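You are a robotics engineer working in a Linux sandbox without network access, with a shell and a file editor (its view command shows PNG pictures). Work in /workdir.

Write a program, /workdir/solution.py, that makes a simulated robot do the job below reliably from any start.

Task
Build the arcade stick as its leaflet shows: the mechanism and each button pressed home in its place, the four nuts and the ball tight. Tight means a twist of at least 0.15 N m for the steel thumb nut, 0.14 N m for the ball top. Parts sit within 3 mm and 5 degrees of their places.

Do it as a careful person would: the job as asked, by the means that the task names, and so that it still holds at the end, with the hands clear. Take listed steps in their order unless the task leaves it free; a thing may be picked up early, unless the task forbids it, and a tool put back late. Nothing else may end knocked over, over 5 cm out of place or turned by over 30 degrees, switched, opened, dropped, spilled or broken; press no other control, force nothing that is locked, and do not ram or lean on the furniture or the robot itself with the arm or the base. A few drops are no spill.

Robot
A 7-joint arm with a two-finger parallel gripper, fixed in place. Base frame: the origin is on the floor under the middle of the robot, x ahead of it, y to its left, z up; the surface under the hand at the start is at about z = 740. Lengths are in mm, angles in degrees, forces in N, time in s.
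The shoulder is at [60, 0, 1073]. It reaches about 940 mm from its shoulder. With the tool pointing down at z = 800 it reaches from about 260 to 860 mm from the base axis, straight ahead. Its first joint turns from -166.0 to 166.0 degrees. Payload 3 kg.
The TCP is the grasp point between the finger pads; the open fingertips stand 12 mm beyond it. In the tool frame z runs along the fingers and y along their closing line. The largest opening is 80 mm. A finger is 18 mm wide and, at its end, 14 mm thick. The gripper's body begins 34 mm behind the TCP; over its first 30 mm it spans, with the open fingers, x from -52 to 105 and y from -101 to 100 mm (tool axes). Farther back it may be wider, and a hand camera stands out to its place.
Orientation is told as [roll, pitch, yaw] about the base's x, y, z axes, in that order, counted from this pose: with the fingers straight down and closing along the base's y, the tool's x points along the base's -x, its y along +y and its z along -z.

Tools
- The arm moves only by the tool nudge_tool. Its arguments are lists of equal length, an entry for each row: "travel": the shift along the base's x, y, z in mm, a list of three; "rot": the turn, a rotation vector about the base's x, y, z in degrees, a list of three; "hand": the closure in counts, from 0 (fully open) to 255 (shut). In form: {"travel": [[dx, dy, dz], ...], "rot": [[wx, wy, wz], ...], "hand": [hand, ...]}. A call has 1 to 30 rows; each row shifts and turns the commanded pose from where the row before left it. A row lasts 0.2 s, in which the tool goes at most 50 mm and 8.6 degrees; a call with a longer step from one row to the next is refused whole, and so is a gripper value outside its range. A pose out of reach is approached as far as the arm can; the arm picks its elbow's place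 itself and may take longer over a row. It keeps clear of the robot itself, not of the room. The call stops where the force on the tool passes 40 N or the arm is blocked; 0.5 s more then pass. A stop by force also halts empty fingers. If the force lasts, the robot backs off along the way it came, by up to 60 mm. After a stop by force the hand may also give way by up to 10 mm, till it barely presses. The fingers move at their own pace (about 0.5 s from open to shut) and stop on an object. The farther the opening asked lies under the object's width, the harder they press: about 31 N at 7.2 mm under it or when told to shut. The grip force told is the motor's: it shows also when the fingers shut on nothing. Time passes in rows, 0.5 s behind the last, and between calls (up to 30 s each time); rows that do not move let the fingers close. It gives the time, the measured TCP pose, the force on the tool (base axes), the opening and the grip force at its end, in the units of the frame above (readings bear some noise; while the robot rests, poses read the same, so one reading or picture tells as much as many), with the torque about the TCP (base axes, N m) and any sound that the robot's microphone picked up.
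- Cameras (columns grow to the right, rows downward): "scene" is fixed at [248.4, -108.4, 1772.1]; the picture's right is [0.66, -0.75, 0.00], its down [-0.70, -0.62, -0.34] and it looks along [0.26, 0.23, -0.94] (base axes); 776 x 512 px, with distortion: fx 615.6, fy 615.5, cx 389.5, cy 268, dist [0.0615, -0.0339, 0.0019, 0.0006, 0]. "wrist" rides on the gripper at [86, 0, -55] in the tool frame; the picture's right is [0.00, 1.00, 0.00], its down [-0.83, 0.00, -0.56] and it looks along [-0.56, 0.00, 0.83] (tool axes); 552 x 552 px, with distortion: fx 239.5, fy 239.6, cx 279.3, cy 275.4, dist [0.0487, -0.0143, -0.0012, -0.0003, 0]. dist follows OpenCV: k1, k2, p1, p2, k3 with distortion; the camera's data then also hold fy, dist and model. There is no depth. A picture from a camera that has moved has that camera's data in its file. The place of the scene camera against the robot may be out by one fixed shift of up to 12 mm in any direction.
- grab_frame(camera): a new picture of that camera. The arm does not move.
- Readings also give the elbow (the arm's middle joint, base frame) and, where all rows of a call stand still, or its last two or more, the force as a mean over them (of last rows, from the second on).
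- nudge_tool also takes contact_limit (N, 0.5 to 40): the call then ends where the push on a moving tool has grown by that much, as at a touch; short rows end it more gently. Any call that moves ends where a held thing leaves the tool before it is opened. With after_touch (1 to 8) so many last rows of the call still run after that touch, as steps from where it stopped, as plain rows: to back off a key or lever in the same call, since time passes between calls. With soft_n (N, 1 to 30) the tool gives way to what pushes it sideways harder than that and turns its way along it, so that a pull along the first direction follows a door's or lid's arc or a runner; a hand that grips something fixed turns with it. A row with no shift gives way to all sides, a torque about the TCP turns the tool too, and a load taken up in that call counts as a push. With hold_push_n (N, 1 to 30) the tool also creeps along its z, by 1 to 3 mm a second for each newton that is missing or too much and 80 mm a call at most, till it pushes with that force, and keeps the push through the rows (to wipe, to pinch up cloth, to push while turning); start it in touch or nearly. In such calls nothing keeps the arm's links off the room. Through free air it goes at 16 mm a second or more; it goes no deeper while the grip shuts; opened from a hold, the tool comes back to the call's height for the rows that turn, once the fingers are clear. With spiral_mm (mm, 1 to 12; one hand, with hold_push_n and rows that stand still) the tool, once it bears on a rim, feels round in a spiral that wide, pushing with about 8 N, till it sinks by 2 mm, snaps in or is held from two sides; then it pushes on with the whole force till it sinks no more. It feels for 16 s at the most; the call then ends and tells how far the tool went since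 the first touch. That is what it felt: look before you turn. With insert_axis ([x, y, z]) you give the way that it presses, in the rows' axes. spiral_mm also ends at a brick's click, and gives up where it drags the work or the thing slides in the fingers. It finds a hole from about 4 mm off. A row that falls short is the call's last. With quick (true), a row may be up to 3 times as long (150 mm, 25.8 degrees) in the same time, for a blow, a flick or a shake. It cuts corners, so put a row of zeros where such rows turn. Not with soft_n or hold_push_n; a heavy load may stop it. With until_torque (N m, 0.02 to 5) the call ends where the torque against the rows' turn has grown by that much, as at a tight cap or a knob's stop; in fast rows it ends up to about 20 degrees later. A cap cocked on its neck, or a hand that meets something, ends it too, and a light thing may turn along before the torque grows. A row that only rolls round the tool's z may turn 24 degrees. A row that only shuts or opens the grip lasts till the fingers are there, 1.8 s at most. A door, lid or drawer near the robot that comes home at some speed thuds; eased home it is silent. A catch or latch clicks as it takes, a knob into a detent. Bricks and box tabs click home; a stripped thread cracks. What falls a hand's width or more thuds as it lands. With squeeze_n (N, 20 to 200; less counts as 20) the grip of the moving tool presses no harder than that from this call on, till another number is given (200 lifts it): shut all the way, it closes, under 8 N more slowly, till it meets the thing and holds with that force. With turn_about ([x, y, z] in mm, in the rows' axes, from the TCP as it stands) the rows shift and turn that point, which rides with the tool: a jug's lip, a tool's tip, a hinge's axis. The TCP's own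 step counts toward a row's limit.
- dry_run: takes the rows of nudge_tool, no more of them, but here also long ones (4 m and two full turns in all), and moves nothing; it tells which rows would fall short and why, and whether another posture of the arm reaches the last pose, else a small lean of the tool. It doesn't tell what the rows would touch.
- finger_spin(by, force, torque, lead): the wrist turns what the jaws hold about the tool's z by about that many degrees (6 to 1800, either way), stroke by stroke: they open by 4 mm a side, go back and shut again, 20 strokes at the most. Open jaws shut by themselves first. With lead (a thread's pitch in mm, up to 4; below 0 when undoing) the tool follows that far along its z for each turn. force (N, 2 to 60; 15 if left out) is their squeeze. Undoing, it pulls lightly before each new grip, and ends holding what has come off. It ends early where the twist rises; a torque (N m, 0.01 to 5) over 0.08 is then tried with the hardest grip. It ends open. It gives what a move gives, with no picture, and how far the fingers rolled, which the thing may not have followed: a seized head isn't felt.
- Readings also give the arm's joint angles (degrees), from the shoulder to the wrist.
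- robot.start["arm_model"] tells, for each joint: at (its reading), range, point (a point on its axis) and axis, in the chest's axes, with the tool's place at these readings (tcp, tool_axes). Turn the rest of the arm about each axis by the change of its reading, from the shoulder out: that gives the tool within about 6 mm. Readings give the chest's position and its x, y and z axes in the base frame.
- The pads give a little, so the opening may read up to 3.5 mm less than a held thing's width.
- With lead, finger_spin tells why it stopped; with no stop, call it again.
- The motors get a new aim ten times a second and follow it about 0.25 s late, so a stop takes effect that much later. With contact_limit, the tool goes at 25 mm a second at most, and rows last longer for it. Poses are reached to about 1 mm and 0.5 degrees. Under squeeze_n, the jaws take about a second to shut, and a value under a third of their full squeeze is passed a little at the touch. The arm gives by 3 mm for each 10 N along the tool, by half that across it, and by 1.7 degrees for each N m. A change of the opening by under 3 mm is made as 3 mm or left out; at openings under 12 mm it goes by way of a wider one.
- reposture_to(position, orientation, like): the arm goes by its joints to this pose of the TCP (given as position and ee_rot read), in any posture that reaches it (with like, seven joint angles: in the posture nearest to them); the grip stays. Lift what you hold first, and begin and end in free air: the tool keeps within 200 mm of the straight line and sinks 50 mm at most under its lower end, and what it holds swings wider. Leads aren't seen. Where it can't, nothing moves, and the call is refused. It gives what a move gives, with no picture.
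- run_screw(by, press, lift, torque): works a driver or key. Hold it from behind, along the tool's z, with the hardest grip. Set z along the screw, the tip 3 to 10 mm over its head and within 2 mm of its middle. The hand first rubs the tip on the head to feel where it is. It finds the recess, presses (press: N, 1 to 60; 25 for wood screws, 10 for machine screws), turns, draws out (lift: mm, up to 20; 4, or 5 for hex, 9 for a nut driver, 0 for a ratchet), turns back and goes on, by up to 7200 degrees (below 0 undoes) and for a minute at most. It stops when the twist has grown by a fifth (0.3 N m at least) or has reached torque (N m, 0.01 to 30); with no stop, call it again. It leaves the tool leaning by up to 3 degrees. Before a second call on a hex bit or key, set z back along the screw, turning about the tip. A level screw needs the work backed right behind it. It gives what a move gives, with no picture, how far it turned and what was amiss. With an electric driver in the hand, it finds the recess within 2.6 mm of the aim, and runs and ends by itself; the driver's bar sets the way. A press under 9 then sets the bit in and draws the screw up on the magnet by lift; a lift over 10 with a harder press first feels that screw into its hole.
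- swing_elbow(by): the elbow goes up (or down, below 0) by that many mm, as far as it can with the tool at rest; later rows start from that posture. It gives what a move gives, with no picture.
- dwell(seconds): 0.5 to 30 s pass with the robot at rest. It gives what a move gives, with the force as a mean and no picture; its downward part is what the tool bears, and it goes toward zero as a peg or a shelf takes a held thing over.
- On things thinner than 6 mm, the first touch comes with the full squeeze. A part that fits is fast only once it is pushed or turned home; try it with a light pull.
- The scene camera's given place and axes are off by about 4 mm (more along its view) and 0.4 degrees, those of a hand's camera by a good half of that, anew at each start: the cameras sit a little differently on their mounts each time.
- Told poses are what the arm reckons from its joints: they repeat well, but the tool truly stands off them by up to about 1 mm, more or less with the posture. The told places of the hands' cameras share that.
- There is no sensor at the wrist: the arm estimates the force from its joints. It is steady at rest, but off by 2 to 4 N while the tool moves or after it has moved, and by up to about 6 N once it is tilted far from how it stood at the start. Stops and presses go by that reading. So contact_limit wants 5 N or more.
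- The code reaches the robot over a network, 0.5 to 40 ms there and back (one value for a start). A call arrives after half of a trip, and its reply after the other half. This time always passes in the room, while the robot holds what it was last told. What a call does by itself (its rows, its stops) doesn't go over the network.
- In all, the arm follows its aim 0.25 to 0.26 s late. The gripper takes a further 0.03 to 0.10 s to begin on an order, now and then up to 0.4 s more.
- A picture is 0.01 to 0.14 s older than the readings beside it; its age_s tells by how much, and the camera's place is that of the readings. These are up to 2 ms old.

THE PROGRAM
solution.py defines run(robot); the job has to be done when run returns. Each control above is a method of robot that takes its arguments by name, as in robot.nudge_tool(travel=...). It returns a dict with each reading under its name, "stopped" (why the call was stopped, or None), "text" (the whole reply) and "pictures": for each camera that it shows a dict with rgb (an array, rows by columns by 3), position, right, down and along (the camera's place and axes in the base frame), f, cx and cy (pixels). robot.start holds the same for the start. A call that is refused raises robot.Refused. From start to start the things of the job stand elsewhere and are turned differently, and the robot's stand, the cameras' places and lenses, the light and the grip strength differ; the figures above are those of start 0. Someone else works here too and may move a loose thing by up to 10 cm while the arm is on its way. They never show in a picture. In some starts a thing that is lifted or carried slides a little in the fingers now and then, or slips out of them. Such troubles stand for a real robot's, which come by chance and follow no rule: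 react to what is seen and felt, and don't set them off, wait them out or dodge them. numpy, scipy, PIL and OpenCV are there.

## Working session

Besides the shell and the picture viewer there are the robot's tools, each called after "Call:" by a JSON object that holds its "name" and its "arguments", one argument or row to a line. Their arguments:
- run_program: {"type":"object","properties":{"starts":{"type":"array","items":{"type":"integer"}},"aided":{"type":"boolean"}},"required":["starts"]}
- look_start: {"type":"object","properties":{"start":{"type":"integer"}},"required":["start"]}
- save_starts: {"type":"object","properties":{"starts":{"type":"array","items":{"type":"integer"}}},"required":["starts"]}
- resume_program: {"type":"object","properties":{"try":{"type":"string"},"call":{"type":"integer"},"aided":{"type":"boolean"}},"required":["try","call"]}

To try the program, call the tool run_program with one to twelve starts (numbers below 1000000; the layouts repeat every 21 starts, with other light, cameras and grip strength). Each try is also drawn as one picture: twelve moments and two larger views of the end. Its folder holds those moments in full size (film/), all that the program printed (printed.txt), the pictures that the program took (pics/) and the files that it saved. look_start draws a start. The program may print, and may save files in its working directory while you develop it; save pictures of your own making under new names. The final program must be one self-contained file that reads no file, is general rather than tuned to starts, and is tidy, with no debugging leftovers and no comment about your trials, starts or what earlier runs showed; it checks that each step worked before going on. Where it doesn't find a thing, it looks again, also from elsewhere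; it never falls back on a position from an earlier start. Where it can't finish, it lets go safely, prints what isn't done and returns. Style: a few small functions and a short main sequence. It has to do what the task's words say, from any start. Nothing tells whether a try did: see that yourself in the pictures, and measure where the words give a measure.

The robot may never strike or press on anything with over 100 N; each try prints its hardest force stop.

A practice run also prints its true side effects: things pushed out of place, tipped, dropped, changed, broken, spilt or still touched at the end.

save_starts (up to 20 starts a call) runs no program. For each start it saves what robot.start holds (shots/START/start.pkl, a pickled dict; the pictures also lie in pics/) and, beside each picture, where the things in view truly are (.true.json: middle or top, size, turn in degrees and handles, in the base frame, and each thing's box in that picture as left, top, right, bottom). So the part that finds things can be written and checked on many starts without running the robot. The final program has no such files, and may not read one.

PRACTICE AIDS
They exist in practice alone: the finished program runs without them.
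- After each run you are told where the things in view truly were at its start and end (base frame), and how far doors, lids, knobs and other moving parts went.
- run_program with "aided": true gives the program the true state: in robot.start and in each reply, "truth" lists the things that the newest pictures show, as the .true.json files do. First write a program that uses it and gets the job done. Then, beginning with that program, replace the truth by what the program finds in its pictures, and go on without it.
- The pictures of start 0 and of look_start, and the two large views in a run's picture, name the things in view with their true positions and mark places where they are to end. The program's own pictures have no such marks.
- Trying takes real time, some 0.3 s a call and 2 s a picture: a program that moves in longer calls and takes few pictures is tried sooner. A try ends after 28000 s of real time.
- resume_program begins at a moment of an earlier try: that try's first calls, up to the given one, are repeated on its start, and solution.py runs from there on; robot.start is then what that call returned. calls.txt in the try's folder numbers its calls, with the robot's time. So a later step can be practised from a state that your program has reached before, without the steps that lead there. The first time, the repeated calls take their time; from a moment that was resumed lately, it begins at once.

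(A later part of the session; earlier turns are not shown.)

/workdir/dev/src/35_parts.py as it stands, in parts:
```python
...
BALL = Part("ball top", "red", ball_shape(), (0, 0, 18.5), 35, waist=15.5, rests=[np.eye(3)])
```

Call:
{"name": "run_program", "arguments": {
  "starts": [1,11,12,41,42,44,45,46,49,51,57,58],
  "aided": true
}}

```text
start 1: the program ran to its end; ended at 2214 s after 1015 calls; force stops 0; side effects: none; picture: runs/042_start1/film.png
truly, at the start (base frame, mm): encoder board middle [-7.0, 707.0, 769.0], turned -45.0 degrees; control panel middle [141.0, 803.0, 777.0], turned -45.0 degrees; shaft sleeve middle [427.0, 361.0, 771.0], turned -174.0 degrees; dust washer middle [438.0, 297.0, 764.0], turned -45.0 degrees; joystick mechanism middle [76.0, 601.0, 775.0], turned 44.0 degrees; ball top middle [385.0, 275.0, 767.0], turned -48.0 degrees; steel thumb nut middle [197.0, 536.0, 756.0], turned 90.0 degrees; steel thumb nut middle [206.0, 486.0, 756.0], turned -45.0 degrees; steel thumb nut middle [266.0, 471.0, 756.0], turned 24.0 degrees; steel thumb nut middle [286.0, 407.0, 756.0], turned -45.0 degrees; arcade button middle [552.0, 334.0, 770.0], turned -45.0 degrees; arcade button middle [631.0, 458.0, 768.0], turned -102.0 degrees; arcade button middle [644.0, 336.0, 770.0], turned -45.0 degrees; arcade button middle [507.0, 380.0, 770.0], turned -45.0 degrees; arcade button middle [554.0, 426.0, 770.0], turned -45.0 degrees; arcade button middle [257.0, 360.0, 768.0], turned 53.0 degrees
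truly, at the end (base frame, mm): control panel middle [329.0, 570.0, 805.0], turned -45.0 degrees; shaft sleeve middle [277.0, 617.0, 815.0], turned -163.0 degrees; dust washer middle [277.0, 617.0, 808.0], turned -17.0 degrees; ball top middle [277.0, 617.0, 853.0], turned -18.0 degrees; steel thumb nut middle [298.0, 702.0, 812.0], turned -99.0 degrees; steel thumb nut middle [197.0, 603.0, 812.0], turned 169.0 degrees; steel thumb nut middle [461.0, 537.0, 812.0], turned -164.0 degrees; steel thumb nut middle [360.0, 437.0, 812.0], turned 123.0 degrees; arcade button middle [345.0, 524.0, 799.0], turned -14.0 degrees; arcade button middle [373.0, 552.0, 799.0], turned -72.0 degrees; arcade button middle [397.0, 522.0, 799.0], turned -14.0 degrees; arcade button middle [312.0, 545.0, 799.0], turned -15.0 degrees; arcade button middle [341.0, 573.0, 799.0], turned -26.0 degrees; arcade button middle [368.0, 494.0, 799.0], turned 54.0 degrees; start button middle [371.0, 611.0, 799.0], turned 0.0 degrees; start button middle [397.0, 584.0, 799.0], turned 11.0 degrees
Trouble with the thumb nut: the thumb nut did not come up.
Trouble with the red button: a move was stopped: stopped in row 7: the held thing left the tool; the commanded pose is now the measured one.

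start 11: the program ran to its end; ended at 2317 s after 1024 calls; force stops 0; side effects: none; picture: runs/042_start11/film.png
truly, at the start (base frame, mm): encoder board middle [64.0, 707.0, 769.0], turned -45.0 degrees; control panel middle [211.0, 803.0, 777.0], turned -45.0 degrees; shaft sleeve middle [770.0, 363.0, 771.0], turned 60.0 degrees; dust washer middle [509.0, 297.0, 764.0], turned -45.0 degrees; joystick mechanism middle [150.0, 625.0, 775.0], turned 150.0 degrees; ball top middle [431.0, 274.0, 767.0], turned -96.0 degrees; steel thumb nut middle [238.0, 526.0, 756.0], turned -45.0 degrees; steel thumb nut middle [292.0, 470.0, 756.0], turned -4.0 degrees; steel thumb nut middle [327.0, 447.0, 756.0], turned 145.0 degrees; steel thumb nut middle [358.0, 427.0, 756.0], turned 33.0 degrees; arcade button middle [623.0, 334.0, 770.0], turned -45.0 degrees; arcade button middle [765.0, 496.0, 757.0], turned -121.0 degrees; arcade button middle [715.0, 336.0, 770.0], turned -45.0 degrees; arcade button middle [578.0, 380.0, 770.0], turned -45.0 degrees; arcade button middle [557.0, 324.0, 768.0], turned -53.0 degrees; arcade button middle [447.0, 372.0, 768.0], turned 69.0 degrees
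truly, at the end (base frame, mm): control panel middle [398.0, 570.0, 805.0], turned -45.0 degrees; shaft sleeve middle [346.0, 616.0, 815.0], turned 92.0 degrees; dust washer middle [347.0, 616.0, 808.0], turned 45.0 degrees; ball top middle [347.0, 617.0, 853.0], turned -66.0 degrees; steel thumb nut middle [266.0, 602.0, 812.0], turned 163.0 degrees; steel thumb nut middle [429.0, 437.0, 812.0], turned 144.0 degrees; steel thumb nut middle [367.0, 702.0, 812.0], turned -37.0 degrees; steel thumb nut middle [530.0, 537.0, 812.0], turned -160.0 degrees; arcade button middle [410.0, 573.0, 799.0], turned -15.0 degrees; arcade button middle [442.0, 552.0, 799.0], turned -58.0 degrees; arcade button middle [466.0, 522.0, 799.0], turned -30.0 degrees; arcade button middle [381.0, 545.0, 799.0], turned -5.0 degrees; arcade button middle [414.0, 524.0, 799.0], turned -22.0 degrees; arcade button middle [438.0, 494.0, 799.0], turned 70.0 degrees; start button middle [440.0, 611.0, 799.0], turned 27.0 degrees; start button middle [466.0, 584.0, 799.0], turned -1.0 degrees
Trouble with the joystick mechanism: a move was stopped: stopped in row 9: the held thing left the tool; the commanded pose is now the measured one.

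start 12: the program ran to its end; ended at 760 s after 292 calls; force stops 0; side effects: none; picture: runs/042_start12/film.png
truly, at the start (base frame, mm): encoder board middle [64.0, 636.0, 769.0], turned -45.0 degrees; control panel middle [211.0, 732.0, 777.0], turned -45.0 degrees; shaft sleeve middle [206.0, 419.0, 771.0], turned 168.0 degrees; dust washer middle [509.0, 226.0, 764.0], turned -45.0 degrees; joystick mechanism middle [156.0, 475.0, 775.0], turned -60.0 degrees; ball top middle [528.0, 96.0, 767.0], turned 9.0 degrees; steel thumb nut middle [238.0, 455.0, 756.0], turned -45.0 degrees; steel thumb nut middle [308.0, 426.0, 756.0], turned 35.0 degrees; steel thumb nut middle [317.0, 376.0, 756.0], turned -45.0 degrees; steel thumb nut middle [398.0, 334.0, 756.0], turned 93.0 degrees; arcade button middle [623.0, 264.0, 770.0], turned -45.0 degrees; arcade button middle [639.0, 405.0, 768.0], turned 141.0 degrees; arcade button middle [715.0, 265.0, 770.0], turned -45.0 degrees; arcade button middle [578.0, 309.0, 770.0], turned -45.0 degrees; arcade button middle [548.0, 261.0, 768.0], turned -27.0 degrees; arcade button middle [783.0, 304.0, 768.0], turned -100.0 degrees
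truly, at the end (base frame, mm): encoder board middle [64.0, 636.0, 769.0], turned -45.0 degrees; control panel middle [211.0, 732.0, 777.0], turned -45.0 degrees; shaft sleeve middle [206.0, 419.0, 771.0], turned 168.0 degrees; dust washer middle [509.0, 226.0, 764.0], turned -45.0 degrees; joystick mechanism middle [338.0, 539.0, 819.0], turned 115.0 degrees; ball top middle [528.0, 96.0, 767.0], turned 9.0 degrees; steel thumb nut middle [238.0, 455.0, 756.0], turned -45.0 degrees; steel thumb nut middle [308.0, 426.0, 756.0], turned 35.0 degrees; steel thumb nut middle [317.0, 376.0, 756.0], turned -45.0 degrees; steel thumb nut middle [398.0, 334.0, 756.0], turned 93.0 degrees; arcade button middle [623.0, 264.0, 770.0], turned -45.0 degrees; arcade button middle [639.0, 405.0, 768.0], turned 141.0 degrees; arcade button middle [715.0, 265.0, 770.0], turned -45.0 degrees; arcade button middle [578.0, 309.0, 770.0], turned -45.0 degrees; arcade button middle [548.0, 261.0, 768.0], turned -27.0 degrees; arcade button middle [783.0, 304.0, 768.0], turned -100.0 degrees
Trouble with the joystick mechanism: a move was stopped: stopped in row 10: the held thing left the tool; the commanded pose is now the measured one.
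Trouble with the joystick mechanism: there is no way to take the joystick mechanism upright.
Trouble with the joystick mechanism: there is no way to take the joystick mechanism upright.
Trouble with the joystick mechanism: there is no way to take the joystick mechanism upright.
Trouble with the joystick mechanism: there is no way to take the joystick mechanism upright.
Trouble with the joystick mechanism: there is no way to take the joystick mechanism upright.
Trouble with the joystick mechanism: there is no way to take the joystick mechanism upright.
FAILED 0 the joystick mechanism could not be built in

start 41: the program ran to its end; ended at 2420 s after 1104 calls; force stops 0; side effects: none; picture: runs/042_start41/film.png
truly, at the start (base frame, mm): encoder board middle [28.0, 742.0, 769.0], turned -45.0 degrees; control panel middle [176.0, 838.0, 777.0], turned -45.0 degrees; shaft sleeve middle [735.0, 408.0, 771.0], turned 65.0 degrees; dust washer middle [474.0, 332.0, 764.0], turned -45.0 degrees; joystick mechanism middle [220.0, 472.0, 764.0], turned 49.0 degrees; ball top middle [404.0, 344.0, 767.0], turned 23.0 degrees; steel thumb nut middle [202.0, 561.0, 756.0], turned -45.0 degrees; steel thumb nut middle [242.0, 522.0, 756.0], turned -45.0 degrees; steel thumb nut middle [216.0, 598.0, 756.0], turned 124.0 degrees; steel thumb nut middle [321.0, 443.0, 756.0], turned -45.0 degrees; arcade button middle [602.0, 286.0, 768.0], turned 122.0 degrees; arcade button middle [678.0, 450.0, 768.0], turned 177.0 degrees; arcade button middle [680.0, 371.0, 770.0], turned -45.0 degrees; arcade button middle [502.0, 384.0, 766.0], turned -55.0 degrees; arcade button middle [589.0, 462.0, 770.0], turned -45.0 degrees; arcade button middle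 [547.0, 243.0, 768.0], turned 87.0 degrees
truly, at the end (base frame, mm): control panel middle [364.0, 605.0, 805.0], turned -45.0 degrees; shaft sleeve middle [311.0, 651.0, 815.0], turned 92.0 degrees; dust washer middle [312.0, 651.0, 808.0], turned 15.0 degrees; ball top middle [311.0, 651.0, 853.0], turned 36.0 degrees; steel thumb nut middle [231.0, 636.0, 812.0], turned 168.0 degrees; steel thumb nut middle [496.0, 573.0, 812.0], turned 106.0 degrees; steel thumb nut middle [331.0, 736.0, 812.0], turned -85.0 degrees; steel thumb nut middle [396.0, 472.0, 812.0], turned 126.0 degrees; arcade button middle [375.0, 608.0, 799.0], turned 77.0 degrees; arcade button middle [403.0, 528.0, 799.0], turned -152.0 degrees; arcade button middle [431.0, 557.0, 799.0], turned -15.0 degrees; arcade button middle [347.0, 579.0, 799.0], turned 69.0 degrees; arcade button middle [379.0, 558.0, 799.0], turned -30.0 degrees; arcade button middle [407.0, 586.0, 799.0], turned 117.0 degrees; start button middle [405.0, 646.0, 799.0], turned 11.0 degrees; start button middle [431.0, 619.0, 799.0], turned -31.0 degrees
Trouble with the thumb nut: the thumb nut is no longer there.

start 42: the program ran to its end; ended at 1934 s after 856 calls; force stops 0; side effects: none; picture: runs/042_start42/film.png
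truly, at the start (base frame, mm): encoder board middle [445.0, 505.0, 769.0], turned -90.0 degrees; control panel middle [617.0, 468.0, 777.0], turned -90.0 degrees; shaft sleeve middle [378.0, 1.0, 760.0], turned 4.0 degrees; dust washer middle [470.0, -100.0, 764.0], turned -90.0 degrees; joystick mechanism middle [452.0, 335.0, 775.0], turned -67.0 degrees; ball top middle [471.0, -247.0, 767.0], turned -75.0 degrees; steel thumb nut middle [461.0, 246.0, 756.0], turned -177.0 degrees; steel thumb nut middle [463.0, 186.0, 756.0], turned 15.0 degrees; steel thumb nut middle [467.0, 115.0, 756.0], turned -125.0 degrees; steel thumb nut middle [450.0, 62.0, 756.0], turned -146.0 degrees; arcade button middle [517.0, -187.0, 768.0], turned -49.0 degrees; arcade button middle [693.0, -57.0, 768.0], turned 8.0 degrees; arcade button middle [643.0, -218.0, 770.0], turned -90.0 degrees; arcade button middle [577.0, -90.0, 770.0], turned -90.0 degrees; arcade button middle [643.0, -90.0, 770.0], turned -90.0 degrees; arcade button middle [394.0, -201.0, 768.0], turned -140.0 degrees
truly, at the end (base frame, mm): control panel middle [584.0, 169.0, 805.0], turned -90.0 degrees; shaft sleeve middle [581.0, 239.0, 815.0], turned 34.0 degrees; dust washer middle [581.0, 239.0, 808.0], turned -15.0 degrees; ball top middle [581.0, 239.0, 853.0], turned -14.0 degrees; steel thumb nut middle [656.0, 285.0, 812.0], turned -158.0 degrees; steel thumb nut middle [513.0, 54.0, 812.0], turned 180.0 degrees; steel thumb nut middle [655.0, 53.0, 812.0], turned 36.0 degrees; steel thumb nut middle [514.0, 286.0, 812.0], turned 62.0 degrees; arcade button middle [594.0, 163.0, 799.0], turned -13.0 degrees; arcade button middle [558.0, 87.0, 799.0], turned 8.0 degrees; arcade button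 middle [598.0, 87.0, 799.0], turned -80.0 degrees; arcade button middle [554.0, 163.0, 799.0], turned -59.0 degrees; arcade button middle [562.0, 125.0, 799.0], turned -59.0 degrees; arcade button middle [602.0, 125.0, 799.0], turned -95.0 degrees; start button middle [642.0, 169.0, 799.0], turned -44.0 degrees; start button middle [642.0, 131.0, 799.0], turned -60.0 degrees

start 44: the program ran to its end; ended at 2319 s after 1069 calls; force stops 0; side effects: none; picture: runs/042_start44/film.png
truly, at the start (base frame, mm): encoder board middle [495.0, 555.0, 769.0], turned -90.0 degrees; control panel middle [667.0, 518.0, 777.0], turned -90.0 degrees; shaft sleeve middle [463.0, 285.0, 771.0], turned 90.0 degrees; dust washer middle [520.0, -50.0, 764.0], turned -90.0 degrees; joystick mechanism middle [477.0, 350.0, 775.0], turned -60.0 degrees; ball top middle [755.0, -187.0, 767.0], turned 24.0 degrees; steel thumb nut middle [506.0, 282.0, 756.0], turned 177.0 degrees; steel thumb nut middle [490.0, 248.0, 756.0], turned -90.0 degrees; steel thumb nut middle [490.0, 192.0, 756.0], turned -90.0 degrees; steel thumb nut middle [522.0, 121.0, 756.0], turned -83.0 degrees; arcade button middle [627.0, -104.0, 770.0], turned -90.0 degrees; arcade button middle [764.0, 8.0, 768.0], turned 135.0 degrees; arcade button middle [693.0, -168.0, 770.0], turned -90.0 degrees; arcade button middle [591.0, -32.0, 768.0], turned 66.0 degrees; arcade button middle [693.0, -40.0, 770.0], turned -90.0 degrees; arcade button middle [442.0, 184.0, 768.0], turned -103.0 degrees
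truly, at the end (base frame, mm): control panel middle [636.0, 221.0, 805.0], turned -90.0 degrees; shaft sleeve middle [632.0, 290.0, 815.0], turned 94.0 degrees; dust washer middle [631.0, 290.0, 808.0], turned 16.0 degrees; ball top middle [632.0, 290.0, 853.0], turned 25.0 degrees; steel thumb nut middle [706.0, 104.0, 812.0], turned 174.0 degrees; steel thumb nut middle [707.0, 336.0, 812.0], turned 102.0 degrees; steel thumb nut middle [565.0, 336.0, 812.0], turned 118.0 degrees; steel thumb nut middle [564.0, 104.0, 812.0], turned 80.0 degrees; arcade button middle [646.0, 215.0, 799.0], turned -60.0 degrees; arcade button middle [654.0, 177.0, 799.0], turned -167.0 degrees; arcade button middle [650.0, 139.0, 799.0], turned -55.0 degrees; arcade button middle [606.0, 215.0, 799.0], turned 79.0 degrees; arcade button middle [614.0, 177.0, 799.0], turned -80.0 degrees; arcade button middle [610.0, 139.0, 799.0], turned -88.0 degrees; start button middle [694.0, 220.0, 799.0], turned -47.0 degrees; start button middle [694.0, 182.0, 799.0], turned -75.0 degrees
Trouble with the thumb nut: the thumb nut is no longer there.
Trouble with the ball top: the ball top is not on its thread.

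start 45: the program ran to its end; ended at 2546 s after 1131 calls; force stops 0; side effects: none; picture: runs/042_start45/film.png
truly, at the start (base frame, mm): encoder board middle [28.0, 742.0, 769.0], turned -45.0 degrees; control panel middle [176.0, 838.0, 777.0], turned -45.0 degrees; shaft sleeve middle [371.0, 361.0, 771.0], turned 111.0 degrees; dust washer middle [474.0, 332.0, 764.0], turned -45.0 degrees; joystick mechanism middle [129.0, 663.0, 775.0], turned 109.0 degrees; ball top middle [801.0, 339.0, 756.0], turned 0.0 degrees; steel thumb nut middle [209.0, 582.0, 756.0], turned -70.0 degrees; steel thumb nut middle [257.0, 540.0, 756.0], turned -100.0 degrees; steel thumb nut middle [345.0, 468.0, 756.0], turned 24.0 degrees; steel thumb nut middle [321.0, 443.0, 756.0], turned -45.0 degrees; arcade button middle [588.0, 370.0, 770.0], turned -45.0 degrees; arcade button middle [549.0, 552.0, 768.0], turned 110.0 degrees; arcade button middle [571.0, 303.0, 768.0], turned -142.0 degrees; arcade button middle [542.0, 415.0, 770.0], turned -45.0 degrees; arcade button middle [589.0, 462.0, 770.0], turned -45.0 degrees; arcade button middle [430.0, 280.0, 768.0], turned -120.0 degrees
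truly, at the end (base frame, mm): control panel middle [363.0, 605.0, 805.0], turned -45.0 degrees; shaft sleeve middle [311.0, 652.0, 815.0], turned 99.0 degrees; dust washer middle [311.0, 653.0, 808.0], turned 45.0 degrees; ball top middle [311.0, 652.0, 853.0], turned -166.0 degrees; steel thumb nut middle [496.0, 572.0, 812.0], turned -89.0 degrees; steel thumb nut middle [395.0, 472.0, 812.0], turned 63.0 degrees; steel thumb nut middle [332.0, 736.0, 812.0], turned -67.0 degrees; steel thumb nut middle [231.0, 637.0, 812.0], turned 149.0 degrees; arcade button middle [374.0, 608.0, 799.0], turned -15.0 degrees; arcade button middle [407.0, 586.0, 799.0], turned 35.0 degrees; arcade button middle [431.0, 557.0, 799.0], turned -127.0 degrees; arcade button middle [346.0, 579.0, 799.0], turned -30.0 degrees; arcade button middle [379.0, 558.0, 799.0], turned -31.0 degrees; arcade button middle [403.0, 528.0, 799.0], turned -90.0 degrees; start button middle [404.0, 646.0, 799.0], turned 0.0 degrees; start button middle [431.0, 619.0, 799.0], turned -15.0 degrees
Trouble with the thumb nut: the thumb nut has slid in the fingers.
Trouble with the thumb nut: a move was stopped: stopped in row 8: the held thing left the tool; the commanded pose is now the measured one.
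Trouble with the shaft sleeve: the shaft sleeve has slid in the fingers.

start 46: the program ran to its end; ended at 2296 s after 1030 calls; force stops 0; side effects: none; picture: runs/042_start46/film.png
truly, at the start (base frame, mm): encoder board middle [134.0, 707.0, 769.0], turned -45.0 degrees; control panel middle [282.0, 803.0, 777.0], turned -45.0 degrees; shaft sleeve middle [651.0, 156.0, 771.0], turned 19.0 degrees; dust washer middle [580.0, 297.0, 764.0], turned -45.0 degrees; joystick mechanism middle [166.0, 592.0, 775.0], turned -136.0 degrees; ball top middle [677.0, 245.0, 767.0], turned 26.0 degrees; steel thumb nut middle [325.0, 556.0, 756.0], turned -165.0 degrees; steel thumb nut middle [348.0, 486.0, 756.0], turned -45.0 degrees; steel thumb nut middle [380.0, 461.0, 756.0], turned 51.0 degrees; steel thumb nut middle [436.0, 423.0, 756.0], turned -123.0 degrees; arcade button middle [694.0, 334.0, 770.0], turned -45.0 degrees; arcade button middle [781.0, 442.0, 768.0], turned -148.0 degrees; arcade button middle [786.0, 336.0, 770.0], turned -45.0 degrees; arcade button middle [648.0, 380.0, 770.0], turned -45.0 degrees; arcade button middle [695.0, 426.0, 770.0], turned -45.0 degrees; arcade button middle [779.0, 165.0, 757.0], turned -146.0 degrees
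truly, at the end (base frame, mm): control panel middle [471.0, 568.0, 805.0], turned -46.0 degrees; shaft sleeve middle [419.0, 615.0, 815.0], turned 81.0 degrees; dust washer middle [419.0, 615.0, 808.0], turned 3.0 degrees; ball top middle [419.0, 615.0, 853.0], turned 71.0 degrees; steel thumb nut middle [502.0, 436.0, 812.0], turned -20.0 degrees; steel thumb nut middle [440.0, 700.0, 812.0], turned 133.0 degrees; steel thumb nut middle [603.0, 536.0, 812.0], turned -150.0 degrees; steel thumb nut middle [339.0, 600.0, 812.0], turned 79.0 degrees; arcade button middle [483.0, 571.0, 799.0], turned -36.0 degrees; arcade button middle [510.0, 491.0, 799.0], turned -43.0 degrees; arcade button middle [539.0, 519.0, 799.0], turned -44.0 degrees; arcade button middle [454.0, 543.0, 799.0], turned -30.0 degrees; arcade button middle [486.0, 521.0, 799.0], turned -31.0 degrees; arcade button middle [515.0, 549.0, 799.0], turned -32.0 degrees; start button middle [513.0, 608.0, 799.0], turned 1.0 degrees; start button middle [539.0, 581.0, 799.0], turned -81.0 degrees

start 49: the program ran to its end; ended at 2106 s after 964 calls; force stops 0; side effects: none; picture: runs/042_start49/film.png
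truly, at the start (base frame, mm): encoder board middle [64.0, 636.0, 769.0], turned -45.0 degrees; control panel middle [211.0, 732.0, 777.0], turned -45.0 degrees; shaft sleeve middle [475.0, 204.0, 771.0], turned 58.0 degrees; dust washer middle [509.0, 226.0, 764.0], turned -45.0 degrees; joystick mechanism middle [165.0, 501.0, 775.0], turned 120.0 degrees; ball top middle [725.0, 207.0, 767.0], turned -50.0 degrees; steel thumb nut middle [244.0, 483.0, 756.0], turned -131.0 degrees; steel thumb nut middle [277.0, 416.0, 756.0], turned -45.0 degrees; steel thumb nut middle [317.0, 376.0, 756.0], turned -45.0 degrees; steel thumb nut middle [371.0, 366.0, 756.0], turned 43.0 degrees; arcade button middle [589.0, 220.0, 768.0], turned 19.0 degrees; arcade button middle [586.0, 449.0, 768.0], turned -43.0 degrees; arcade button middle [715.0, 265.0, 770.0], turned -45.0 degrees; arcade button middle [578.0, 309.0, 770.0], turned -45.0 degrees; arcade button middle [624.0, 356.0, 770.0], turned -45.0 degrees; arcade button middle [589.0, 98.0, 768.0], turned 109.0 degrees
truly, at the end (base frame, mm): control panel middle [398.0, 499.0, 805.0], turned -45.0 degrees; shaft sleeve middle [346.0, 546.0, 815.0], turned 102.0 degrees; dust washer middle [346.0, 546.0, 808.0], turned 46.0 degrees; ball top middle [346.0, 545.0, 853.0], turned -63.0 degrees; steel thumb nut middle [530.0, 466.0, 812.0], turned -141.0 degrees; steel thumb nut middle [266.0, 531.0, 812.0], turned 166.0 degrees; steel thumb nut middle [429.0, 366.0, 812.0], turned 123.0 degrees; steel thumb nut middle [367.0, 631.0, 812.0], turned -146.0 degrees; arcade button middle [409.0, 502.0, 799.0], turned 48.0 degrees; arcade button middle [437.0, 423.0, 799.0], turned 47.0 degrees; arcade button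 middle [465.0, 451.0, 799.0], turned -30.0 degrees; arcade button middle [380.0, 474.0, 799.0], turned -30.0 degrees; arcade button middle [413.0, 452.0, 799.0], turned -30.0 degrees; arcade button middle [441.0, 481.0, 799.0], turned 139.0 degrees; start button middle [439.0, 540.0, 799.0], turned 0.0 degrees; start button middle [465.0, 513.0, 799.0], turned 14.0 degrees

start 51: the program ran to its end; ended at 1635 s after 720 calls; force stops 1, the hardest at 40 N; side effects: none; picture: runs/042_start51/film.png
truly, at the start (base frame, mm): encoder board middle [28.0, 672.0, 769.0], turned -45.0 degrees; control panel middle [176.0, 767.0, 777.0], turned -45.0 degrees; shaft sleeve middle [594.0, 180.0, 771.0], turned 63.0 degrees; dust washer middle [474.0, 262.0, 764.0], turned -45.0 degrees; joystick mechanism middle [132.0, 612.0, 775.0], turned 40.0 degrees; ball top middle [484.0, 190.0, 767.0], turned 126.0 degrees; steel thumb nut middle [202.0, 532.0, 756.0], turned 35.0 degrees; steel thumb nut middle [274.0, 443.0, 756.0], turned -52.0 degrees; steel thumb nut middle [349.0, 363.0, 756.0], turned -49.0 degrees; steel thumb nut middle [332.0, 404.0, 756.0], turned 84.0 degrees; arcade button middle [588.0, 299.0, 770.0], turned -45.0 degrees; arcade button middle [395.0, 679.0, 768.0], turned 40.0 degrees; arcade button middle [680.0, 301.0, 770.0], turned -45.0 degrees; arcade button middle [537.0, 273.0, 768.0], turned -66.0 degrees; arcade button middle [589.0, 391.0, 770.0], turned -45.0 degrees; arcade button middle [477.0, 351.0, 768.0], turned 169.0 degrees
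truly, at the end (base frame, mm): control panel middle [364.0, 534.0, 805.0], turned -45.0 degrees; shaft sleeve middle [594.0, 180.0, 771.0], turned 63.0 degrees; dust washer middle [474.0, 262.0, 764.0], turned -45.0 degrees; joystick mechanism middle [311.0, 581.0, 801.0], turned 135.0 degrees; ball top middle [376.0, 537.0, 815.0], turned 146.0 degrees; steel thumb nut middle [496.0, 502.0, 812.0], turned -171.0 degrees; steel thumb nut middle [232.0, 566.0, 812.0], turned 157.0 degrees; steel thumb nut middle [396.0, 402.0, 812.0], turned 102.0 degrees; steel thumb nut middle [332.0, 666.0, 812.0], turned -84.0 degrees; arcade button middle [380.0, 488.0, 799.0], turned -29.0 degrees; arcade button middle [395.0, 679.0, 768.0], turned 40.0 degrees; arcade button middle [680.0, 301.0, 770.0], turned -45.0 degrees; arcade button middle [348.0, 509.0, 799.0], turned -21.0 degrees; arcade button middle [589.0, 392.0, 770.0], turned -45.0 degrees; arcade button middle [404.0, 458.0, 799.0], turned 170.0 degrees; start button middle [635.0, 346.0, 770.0], turned -45.0 degrees
Trouble with the red button: the red button did not come up.
Trouble with the red button: the red button did not go home.
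Trouble with the red button: the red button did not go home.
Trouble with the red button: the red button did not go home.
Trouble with the red button: the red button did not go home.
Trouble with the red button: the red button did not go home.
Trouble with the red button: the red button did not go home.
FAILED 10 the red button could not be built in

start 57: the program ran to its end; ended at 2170 s after 986 calls; force stops 0; side effects: none; picture: runs/042_start57/film.png
truly, at the start (base frame, mm): encoder board middle [445.0, 555.0, 769.0], turned -90.0 degrees; control panel middle [617.0, 518.0, 777.0], turned -90.0 degrees; shaft sleeve middle [561.0, 54.0, 771.0], turned -29.0 degrees; dust washer middle [470.0, -50.0, 764.0], turned -90.0 degrees; joystick mechanism middle [446.0, 407.0, 775.0], turned -88.0 degrees; ball top middle [503.0, -216.0, 767.0], turned -16.0 degrees; steel thumb nut middle [475.0, 322.0, 756.0], turned -161.0 degrees; steel thumb nut middle [440.0, 248.0, 756.0], turned -90.0 degrees; steel thumb nut middle [440.0, 192.0, 756.0], turned -90.0 degrees; steel thumb nut middle [440.0, 136.0, 756.0], turned -90.0 degrees; arcade button middle [577.0, -104.0, 770.0], turned -90.0 degrees; arcade button middle [715.0, 224.0, 768.0], turned -39.0 degrees; arcade button middle [643.0, -168.0, 770.0], turned -90.0 degrees; arcade button middle [577.0, -40.0, 770.0], turned -90.0 degrees; arcade button middle [643.0, -40.0, 770.0], turned -90.0 degrees; arcade button middle [476.0, -138.0, 768.0], turned 41.0 degrees
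truly, at the end (base frame, mm): control panel middle [584.0, 220.0, 805.0], turned -90.0 degrees; shaft sleeve middle [580.0, 290.0, 815.0], turned -45.0 degrees; dust washer middle [580.0, 290.0, 808.0], turned -15.0 degrees; ball top middle [580.0, 290.0, 853.0], turned 43.0 degrees; steel thumb nut middle [655.0, 336.0, 812.0], turned 25.0 degrees; steel thumb nut middle [513.0, 337.0, 812.0], turned 122.0 degrees; steel thumb nut middle [512.0, 105.0, 812.0], turned 92.0 degrees; arcade button middle [594.0, 214.0, 799.0], turned -59.0 degrees; arcade button middle [557.0, 138.0, 799.0], turned 20.0 degrees; arcade button middle [597.0, 138.0, 799.0], turned -58.0 degrees; arcade button middle [554.0, 214.0, 799.0], turned -75.0 degrees; arcade button middle [562.0, 176.0, 799.0], turned -75.0 degrees; arcade button middle [602.0, 176.0, 799.0], turned 73.0 degrees; start button middle [642.0, 182.0, 799.0], turned -125.0 degrees; start button middle [642.0, 220.0, 799.0], turned -37.0 degrees; plywood housing middle [584.0, 220.0, 782.0], turned -90.0 degrees

start 58: the program ran to its end; ended at 1555 s after 665 calls; force stops 1, the hardest at 40 N; side effects: none; picture: runs/042_start58/film.png
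truly, at the start (base frame, mm): encoder board middle [28.0, 601.0, 769.0], turned -45.0 degrees; control panel middle [176.0, 697.0, 777.0], turned -45.0 degrees; shaft sleeve middle [754.0, 201.0, 746.0], turned 45.0 degrees; dust washer middle [474.0, 191.0, 764.0], turned -45.0 degrees; joystick mechanism middle [121.0, 434.0, 764.0], turned 34.0 degrees; ball top middle [413.0, 269.0, 767.0], turned -72.0 degrees; steel thumb nut middle [203.0, 433.0, 756.0], turned 95.0 degrees; steel thumb nut middle [242.0, 380.0, 756.0], turned -45.0 degrees; steel thumb nut middle [281.0, 341.0, 756.0], turned -45.0 degrees; steel thumb nut middle [321.0, 301.0, 756.0], turned -45.0 degrees; arcade button middle [588.0, 228.0, 770.0], turned -45.0 degrees; arcade button middle [633.0, 378.0, 768.0], turned -100.0 degrees; arcade button middle [680.0, 230.0, 770.0], turned -45.0 degrees; arcade button middle [542.0, 274.0, 770.0], turned -45.0 degrees; arcade button middle [589.0, 320.0, 770.0], turned -45.0 degrees; arcade button middle [460.0, 103.0, 768.0], turned -168.0 degrees
truly, at the end (base frame, mm): encoder board middle [397.0, 428.0, 770.0], turned -45.0 degrees; control panel middle [364.0, 462.0, 805.0], turned -45.0 degrees; shaft sleeve middle [754.0, 201.0, 746.0], turned 45.0 degrees; dust washer middle [474.0, 191.0, 764.0], turned -45.0 degrees; joystick mechanism middle [311.0, 509.0, 801.0], turned 135.0 degrees; ball top middle [379.0, 415.0, 816.0], turned -68.0 degrees; steel thumb nut middle [332.0, 594.0, 812.0], turned 111.0 degrees; steel thumb nut middle [231.0, 494.0, 812.0], turned 165.0 degrees; steel thumb nut middle [496.0, 429.0, 812.0], turned 123.0 degrees; steel thumb nut middle [395.0, 329.0, 812.0], turned 115.0 degrees; arcade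 button middle [588.0, 229.0, 770.0], turned -45.0 degrees; arcade button middle [633.0, 379.0, 768.0], turned -99.0 degrees; arcade button middle [680.0, 230.0, 770.0], turned -45.0 degrees; arcade button middle [347.0, 436.0, 799.0], turned -31.0 degrees; arcade button middle [589.0, 321.0, 770.0], turned -45.0 degrees; arcade button middle [461.0, 103.0, 768.0], turned -168.0 degrees
Trouble with the red button: the red button did not go home.
Trouble with the red button: the red button did not go home.
Trouble with the red button: the red button did not go home.
Trouble with the red button: the red button did not go home.
Trouble with the red button: the red button did not go home.
Trouble with the red button: the red button did not go home.
Trouble with the red button: a move was stopped: stopped in row 2: the force on the tool passed its limit at 40 N (the readings are from after the stop); the commanded pose is now the measured one.
FAILED 8 the red button could not be built in
```

```bash
cd /workdir
for d in runs/042_start*; do echo "$d $(grep -E '^DONE' $d/log.txt) $(sed -n '/^step 15/,$p' $d/log.txt | grep -oE 'pop|snap' | tr '\n' ' ')"; done; grep -E 'stock|red button|ball' runs/042_start58/log.txt | cut -c1-170 | head -12; grep -E 'stock|red button|ball' runs/042_start51/log.txt | cut -c1-170 | head -16
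```

```text
runs/042_start1 DONE 1013 2210.6 snap pop pop snap snap pop snap snap 
runs/042_start11 DONE 1022 2314.3 snap pop snap snap 
runs/042_start12  
runs/042_start41 DONE 1102 2416.9 snap pop pop snap snap 
runs/042_start42 DONE 854 1931.4 snap pop snap snap 
runs/042_start44 DONE 1067 2316.1 snap pop pop snap pop snap snap 
runs/042_start45 DONE 1129 2543.2 snap pop snap snap 
runs/042_start46 DONE 1028 2293.2 snap pop snap snap 
runs/042_start49 DONE 962 2103.1 snap pop pop snap snap 
runs/042_start51  
runs/042_start57 DONE 984 2166.9 snap pop pop snap snap 
runs/042_start58  
stock 18 missing []
step 8 red button call 564 t 1406.2 wall 02:17:06 cpu 54
  examine red button 0.82 0.82 2 [171.3 -99.7   5.8] T0.3 az-57 yaw-0.0 [-1.1  3.2 -0.6]
  take red button [171.3 -99.7   5.8] T0.0 az122 yaw-0.1 (array([171.3, -99.7,  39.8,   0. ,   0. , 135. ]), 45, -106)
  TROUBLE the red button did not go home [ 45.  -26.8 114.3   0.    0.  134.8]  0.0
  TROUBLE the red button did not go home [ 44.6 -25.4 113.8   0.   -0.1 227.7]  0.0
  TROUBLE the red button did not go home [ 44.7 -25.4 113.6  -0.1   0.   47.8]  0.0
  TROUBLE the red button did not go home [ 44.1 -26.  113.7   0.    0.  227.8]  0.0
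  TROUBLE the red button did not go home [ 44.1 -25.7 114.1   0.   -0.1  47.8]  0.0
  TROUBLE the red button did not go home [ 44.2 -26.  113.5   0.    0.2 227.7]  0.0
<run_path>.Failed: the red button could not be built in
stock 18 missing []
stock 12 missing []
step 8 red button call 539 t 1355.5 wall 02:15:41 cpu 59
  examine red button 0.87 0.87 2 [324.1  -9.1  13. ] T0.6 az-20 yaw-0.1 [-0.4 -1.   0.2]
  take red button [324.3  -9.2  13. ] T0.0 az-20 yaw-0.2 (array([324.3,  -9.2,  47. ,   0. ,  -0. , 120. ]), 45, -106)
step 10 red button call 598 t 1447.2 wall 02:16:40 cpu 66
  examine red button 0.84 0.84 2 [ 327.8 -159.9    5.5] T0.3 az-150 yaw-0.0 [-0.5 -2.1 -1.4]
  take red button [ 327.8 -160.     5.4] T0.0 az-150 yaw-0.2 (array([ 327.8, -160. ,   39.4,   -0. ,   -0. ,  105. ]), 45, -106)
  TROUBLE the red button did not come up [ 327.5 -160.5   55.7    0.4    0.   104.8] stopped in row 4: the held thing left the tool; the commanded pose is  0.0
  examine red button 0.83 0.83 2 [ 327.4 -159.5    5.4] T0.7 az-95 yaw-0.2 [-0.4  0.2  0. ]
  take red button [ 327.3 -159.7    5.5] T0.0 az85 yaw-0.2 (array([ 327.3, -159.7,   39.5,    0. ,    0. ,  135. ]), 45, -106)
  TROUBLE the red button did not go home [  7.    5.9 112.1   0.2   0.1 150.2]  0.0
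  TROUBLE the red button did not go home [  7.3   7.2 110.7   0.1   0.4  55.3]  0.0
  TROUBLE the red button did not go home [  6.5   5.8 111.8   0.2  -0.1 235. ]  0.0
  TROUBLE the red button did not go home [  6.6   6.1 110.9  -0.1  -0.   55. ]  0.0
  TROUBLE the red button did not go home [  7.2   5.4 110.8   0.   -0.2 234.4]  0.0
```

```bash
cd /workdir && head -40 runs/042_start12/log.txt | cut -c1-190 | head -24; sed -n '/^step 17/,$p' runs/042_start44/log.txt | cut -c1-170; grep -h wring runs/042_start*/log.txt | awk '{print $5}' | head -400 | python3 -c "
import sys,numpy as np
v=np.array([float(x) for x in sys.stdin]); print(len(v),v.mean(),v.std())"; for d in runs/042_start*; do echo "$d spins $(grep -c '  spin' $d/log.txt) $(sed -n '/^step 3/,/^step 7/p' $d/log.txt | awk '/^step/{if(n)printf "%.2f(%d) ", s/n, n; s=0;n=0} /wring/{s+=$5;n++}') F=$(grep -m1 -A0 'spin' $d/log.txt | awk '{print $NF}') follow: $(grep follow $d/log.txt | awk '{printf "%s ", $2}')"; done
```

```text
mount match 0.95
leaflet 0.79 [-22.3 162.    0. ] -0.7
kit [399.8 499.4 740. ] -44.93 [-1.42, 1.29, 3.24, -0.05, 0.06, 0.04]
stock 18 missing []
step 0 joystick mechanism call 34 t 54.1 wall 01:54:58 cpu 29
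  examine joystick mechanism 0.77 0.77 2 [-197.3 -178.5   38.8] T96.3 az-16 yaw74.4 [-0.2  0.6  1.1]
  take joystick mechanism [-197.  -178.5   37.6] T95.0 az-16 yaw74.3 (array([-142.3, -193.9,   32.6,    0. ,  -20. ,  164.2]), 29, -7)
   poised 0.81 1
   set down 0 [-199.9 -149.7   67.7    0.    75.3  225. ]
   held 0.67  0.76 [ 3.9  0.2 -2.7] [ 0.8 -0.7 -0.6] w 8.3 true [-1.   0.2 -0.7] T1/0
   touch 0.6
  examine joystick mechanism 0.93 0.93 2 [-200.8 -150.3   11.9] T0.2 az33 yaw135.6 [-1.  -0.3  0.4]
  take joystick mechanism [-200.8 -150.2   10.7] T0.0 az33 yaw135.5 (array([-200.8, -150.2,   72.7,    0. ,   -0. ,  135.5]), 29, -104)
   poised 0.86 1
  TROUBLE a move was stopped: stopped in row 10: the held thing left the tool; the commanded pose is now the measured one [-69.5  -3.5 144.7  -0.3  -0.   89.6] stopped in row 10: the held th
stock 18 missing []
  examine joystick mechanism 0.62 0.62 2 [ 95.1 186.   27. ] T95.1 az110 yaw-160.3 [-2.6  5.7 -1.1]
stock 17 missing ['joystick mechanism']
stock2 18 missing []
  examine joystick mechanism 0.59 0.6 2 [ 91.9 192.2  36.9] T122.7 az171 yaw-10.9 [  5.8 -15.5  13.2]
stock 18 missing []
stock2 17 missing ['joystick mechanism']
stock 18 missing []
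stock2 18 missing []
step 17 ball top call 869 t 1928.7 wall 02:22:55 cpu 98
  examine ball top 0.96 0.96 4 [406.4 124.   11.7] T0.1 az-42 yaw-0.0 [-1.3  2.1  0.2]
   ball votes -0.2 1.0
  take ball top [406.4 123.9  10.7] T0.0 az0 yaw0.0 (array([406.4, 123.9,  29.2,   0. ,   0. , 120. ]), 47, -106)
   poised 0.95 1
   held 0.96  0.92 [-1.   0.1 -0.9] [-0.  -0.3 -0.2] w 32.8 true [ 0.  -0.1 -0.9] T0/0
   lowered 5.7 [-0.2  0.8] [-1.2, -0.9, 5.4] False
   spin [-70.   -4.4 117.8] fingers rolled: 0.0 | strokes: 0 | stopped: the jaws are shut, and hold nothing 0.0
  TROUBLE the ball top is not on its thread [-70.   -4.  116.   -0.2  -0.2 165.1]  0.0
  at seat 0.08 [ 2.7  0.5 -0.5] 0.1 0.0
stock 1 missing []
  examine ball top 0.82 0.82 4 [-167.5   47.7   12.2] T0.1 az-52 yaw-0.1 [-0.7 -0.4 -0.4]
   ball votes 18.4 1.5
  take ball top [-152.9   47.7   22.3] T69.6 az-180 yaw-0.4 (array([-167.5,   47.7,   35. ,  -15. ,   -7.2,    5.9]), 47, 41)
   poised 0.94 1
   set down 0 [-181.6 -136.    35.3    0.    61.6  255. ]
   held 0.95  0.95 [1.  0.4 1.4] [-0.   2.1  0.2] w 32.8 true [-0.6  1.5  1. ] T69/0
   touch 1.0
  examine ball top 0.95 0.95 4 [-179.  -130.8   13.4] T0.4 az42 yaw-121.3 [ 1.1 -0.5 -4.8]
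   ball votes 28.5 2.7
  take ball top [-171.1 -117.9   24.1] T76.3 az-121 yaw-23.1 (array([-178.9, -130.7,   27.8,    0. ,  -24. ,   58.6]), 47, -2)
   poised 0.9 1
   set down 0 [-180.2 -130.1   26.2    0.    52.4  195. ]
   held 0.94  0.94 [-0.8  0.2 -0.6] [-0.1 -0.9 -0.3] w 33.0 true [ 0.2  0.9 -0.6] T2/0
   touch 0.7
  examine ball top 0.96 0.96 4 [-180.4 -129.8   11.8] T0.1 az140 yaw136.5 [-0.3 -0.5  0.3]
   ball votes 0.4 1.1
  take ball top [-180.4 -129.8   10.7] T0.0 az0 yaw0.0 (array([-180.4, -129.8,   29.2,    0. ,    0. ,  180. ]), 47, -106)
   poised 0.92 1
   held 0.93  0.91 [-0.5  0.2 -0.2] [ 0.   0.6 -0.2] w 32.5 true [0.6 0.7 0.2] T0/0
   lowered 5.4 [ 0.4 -1.1] [-5.3, -2.7, 6.6] False
   spin [-70.4  -5.3 119. ] fingers rolled: 1080.0 | strokes: 7 0.1
   spin [-69.6  -4.8 117.6] fingers rolled: 312.0 | strokes: 4 | stopped: the twist at the wrist rose to the torque asked for 0.1
   ~ nudge_tool ['heard: pop']
   ~ nudge_tool ['heard: snap']
   wring 0.4 0.0 = 0.4 [-69.7  -4.3 115.5]
  at seat 0.96 [ 0.2 -0.8  1.7] 0.1 0.1
DONE 1067 2316.1 snap
202 0.14702970297029705 0.0946964358321775
runs/042_start1 spins 10 0.21(4) 0.10(4) 0.12(4) 0.11(4)  F=0.0 follow: 0.84 0.84 0.89 0.83 0.89 0.85 0.8 0.78 0.77 
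runs/042_start11 spins 10 0.14(4) 0.15(4) 0.12(4) 0.14(4)  F=0.0 follow: 0.9 0.85 0.91 0.94 0.91 0.88 0.8 0.8 
runs/042_start12 spins 0  F= follow: 
runs/042_start41 spins 12 0.09(4) 0.10(4) 0.12(4) 0.16(4)  F=0.1 follow: 0.84 0.84 0.86 0.86 0.92 0.9 0.86 0.81 0.8 
runs/042_start42 spins 10 0.16(4) 0.15(4) 0.19(4) 0.18(4)  F=0.1 follow: 0.84 0.85 0.89 0.9 0.9 0.86 0.83 0.81 
runs/042_start44 spins 11 0.14(4) 0.17(4) 0.13(4) 0.20(4)  F=0.1 follow: 0.86 0.87 0.91 0.91 0.9 0.9 0.89 0.83 0.82 
runs/042_start45 spins 12 0.10(4) 0.17(4) 0.14(4) 0.04(12)  F=0.0 follow: 0.91 0.85 0.86 0.88 0.93 0.9 0.89 0.87 0.81 0.81 0.8 
runs/042_start46 spins 10 0.10(4) 0.13(4) 0.28(4) 0.10(4)  F=0.1 follow: 0.91 0.84 0.92 0.92 0.88 0.86 0.81 0.8 
runs/042_start49 spins 10 0.10(4) 0.13(4) 0.21(4) 0.14(4)  F=0.0 follow: 0.87 0.85 0.9 0.88 0.9 0.88 0.82 0.82 
runs/042_start51 spins 8 0.13(4) 0.15(4) 0.16(4) 0.19(4)  F=0.1 follow: 0.81 0.81 0.89 0.88 0.89 0.86 0.86 
runs/042_start57 spins 11 0.14(4) 0.18(4) 0.11(4) 0.18(4)  F=0.0 follow: 0.88 0.86 0.88 0.9 0.87 0.83 0.79 0.79 
runs/042_start58 spins 9 0.16(4) 0.15(8) 0.14(4) 0.17(4)  F=0.1 follow: 0.84 0.83 0.78 0.78 0.89 
```

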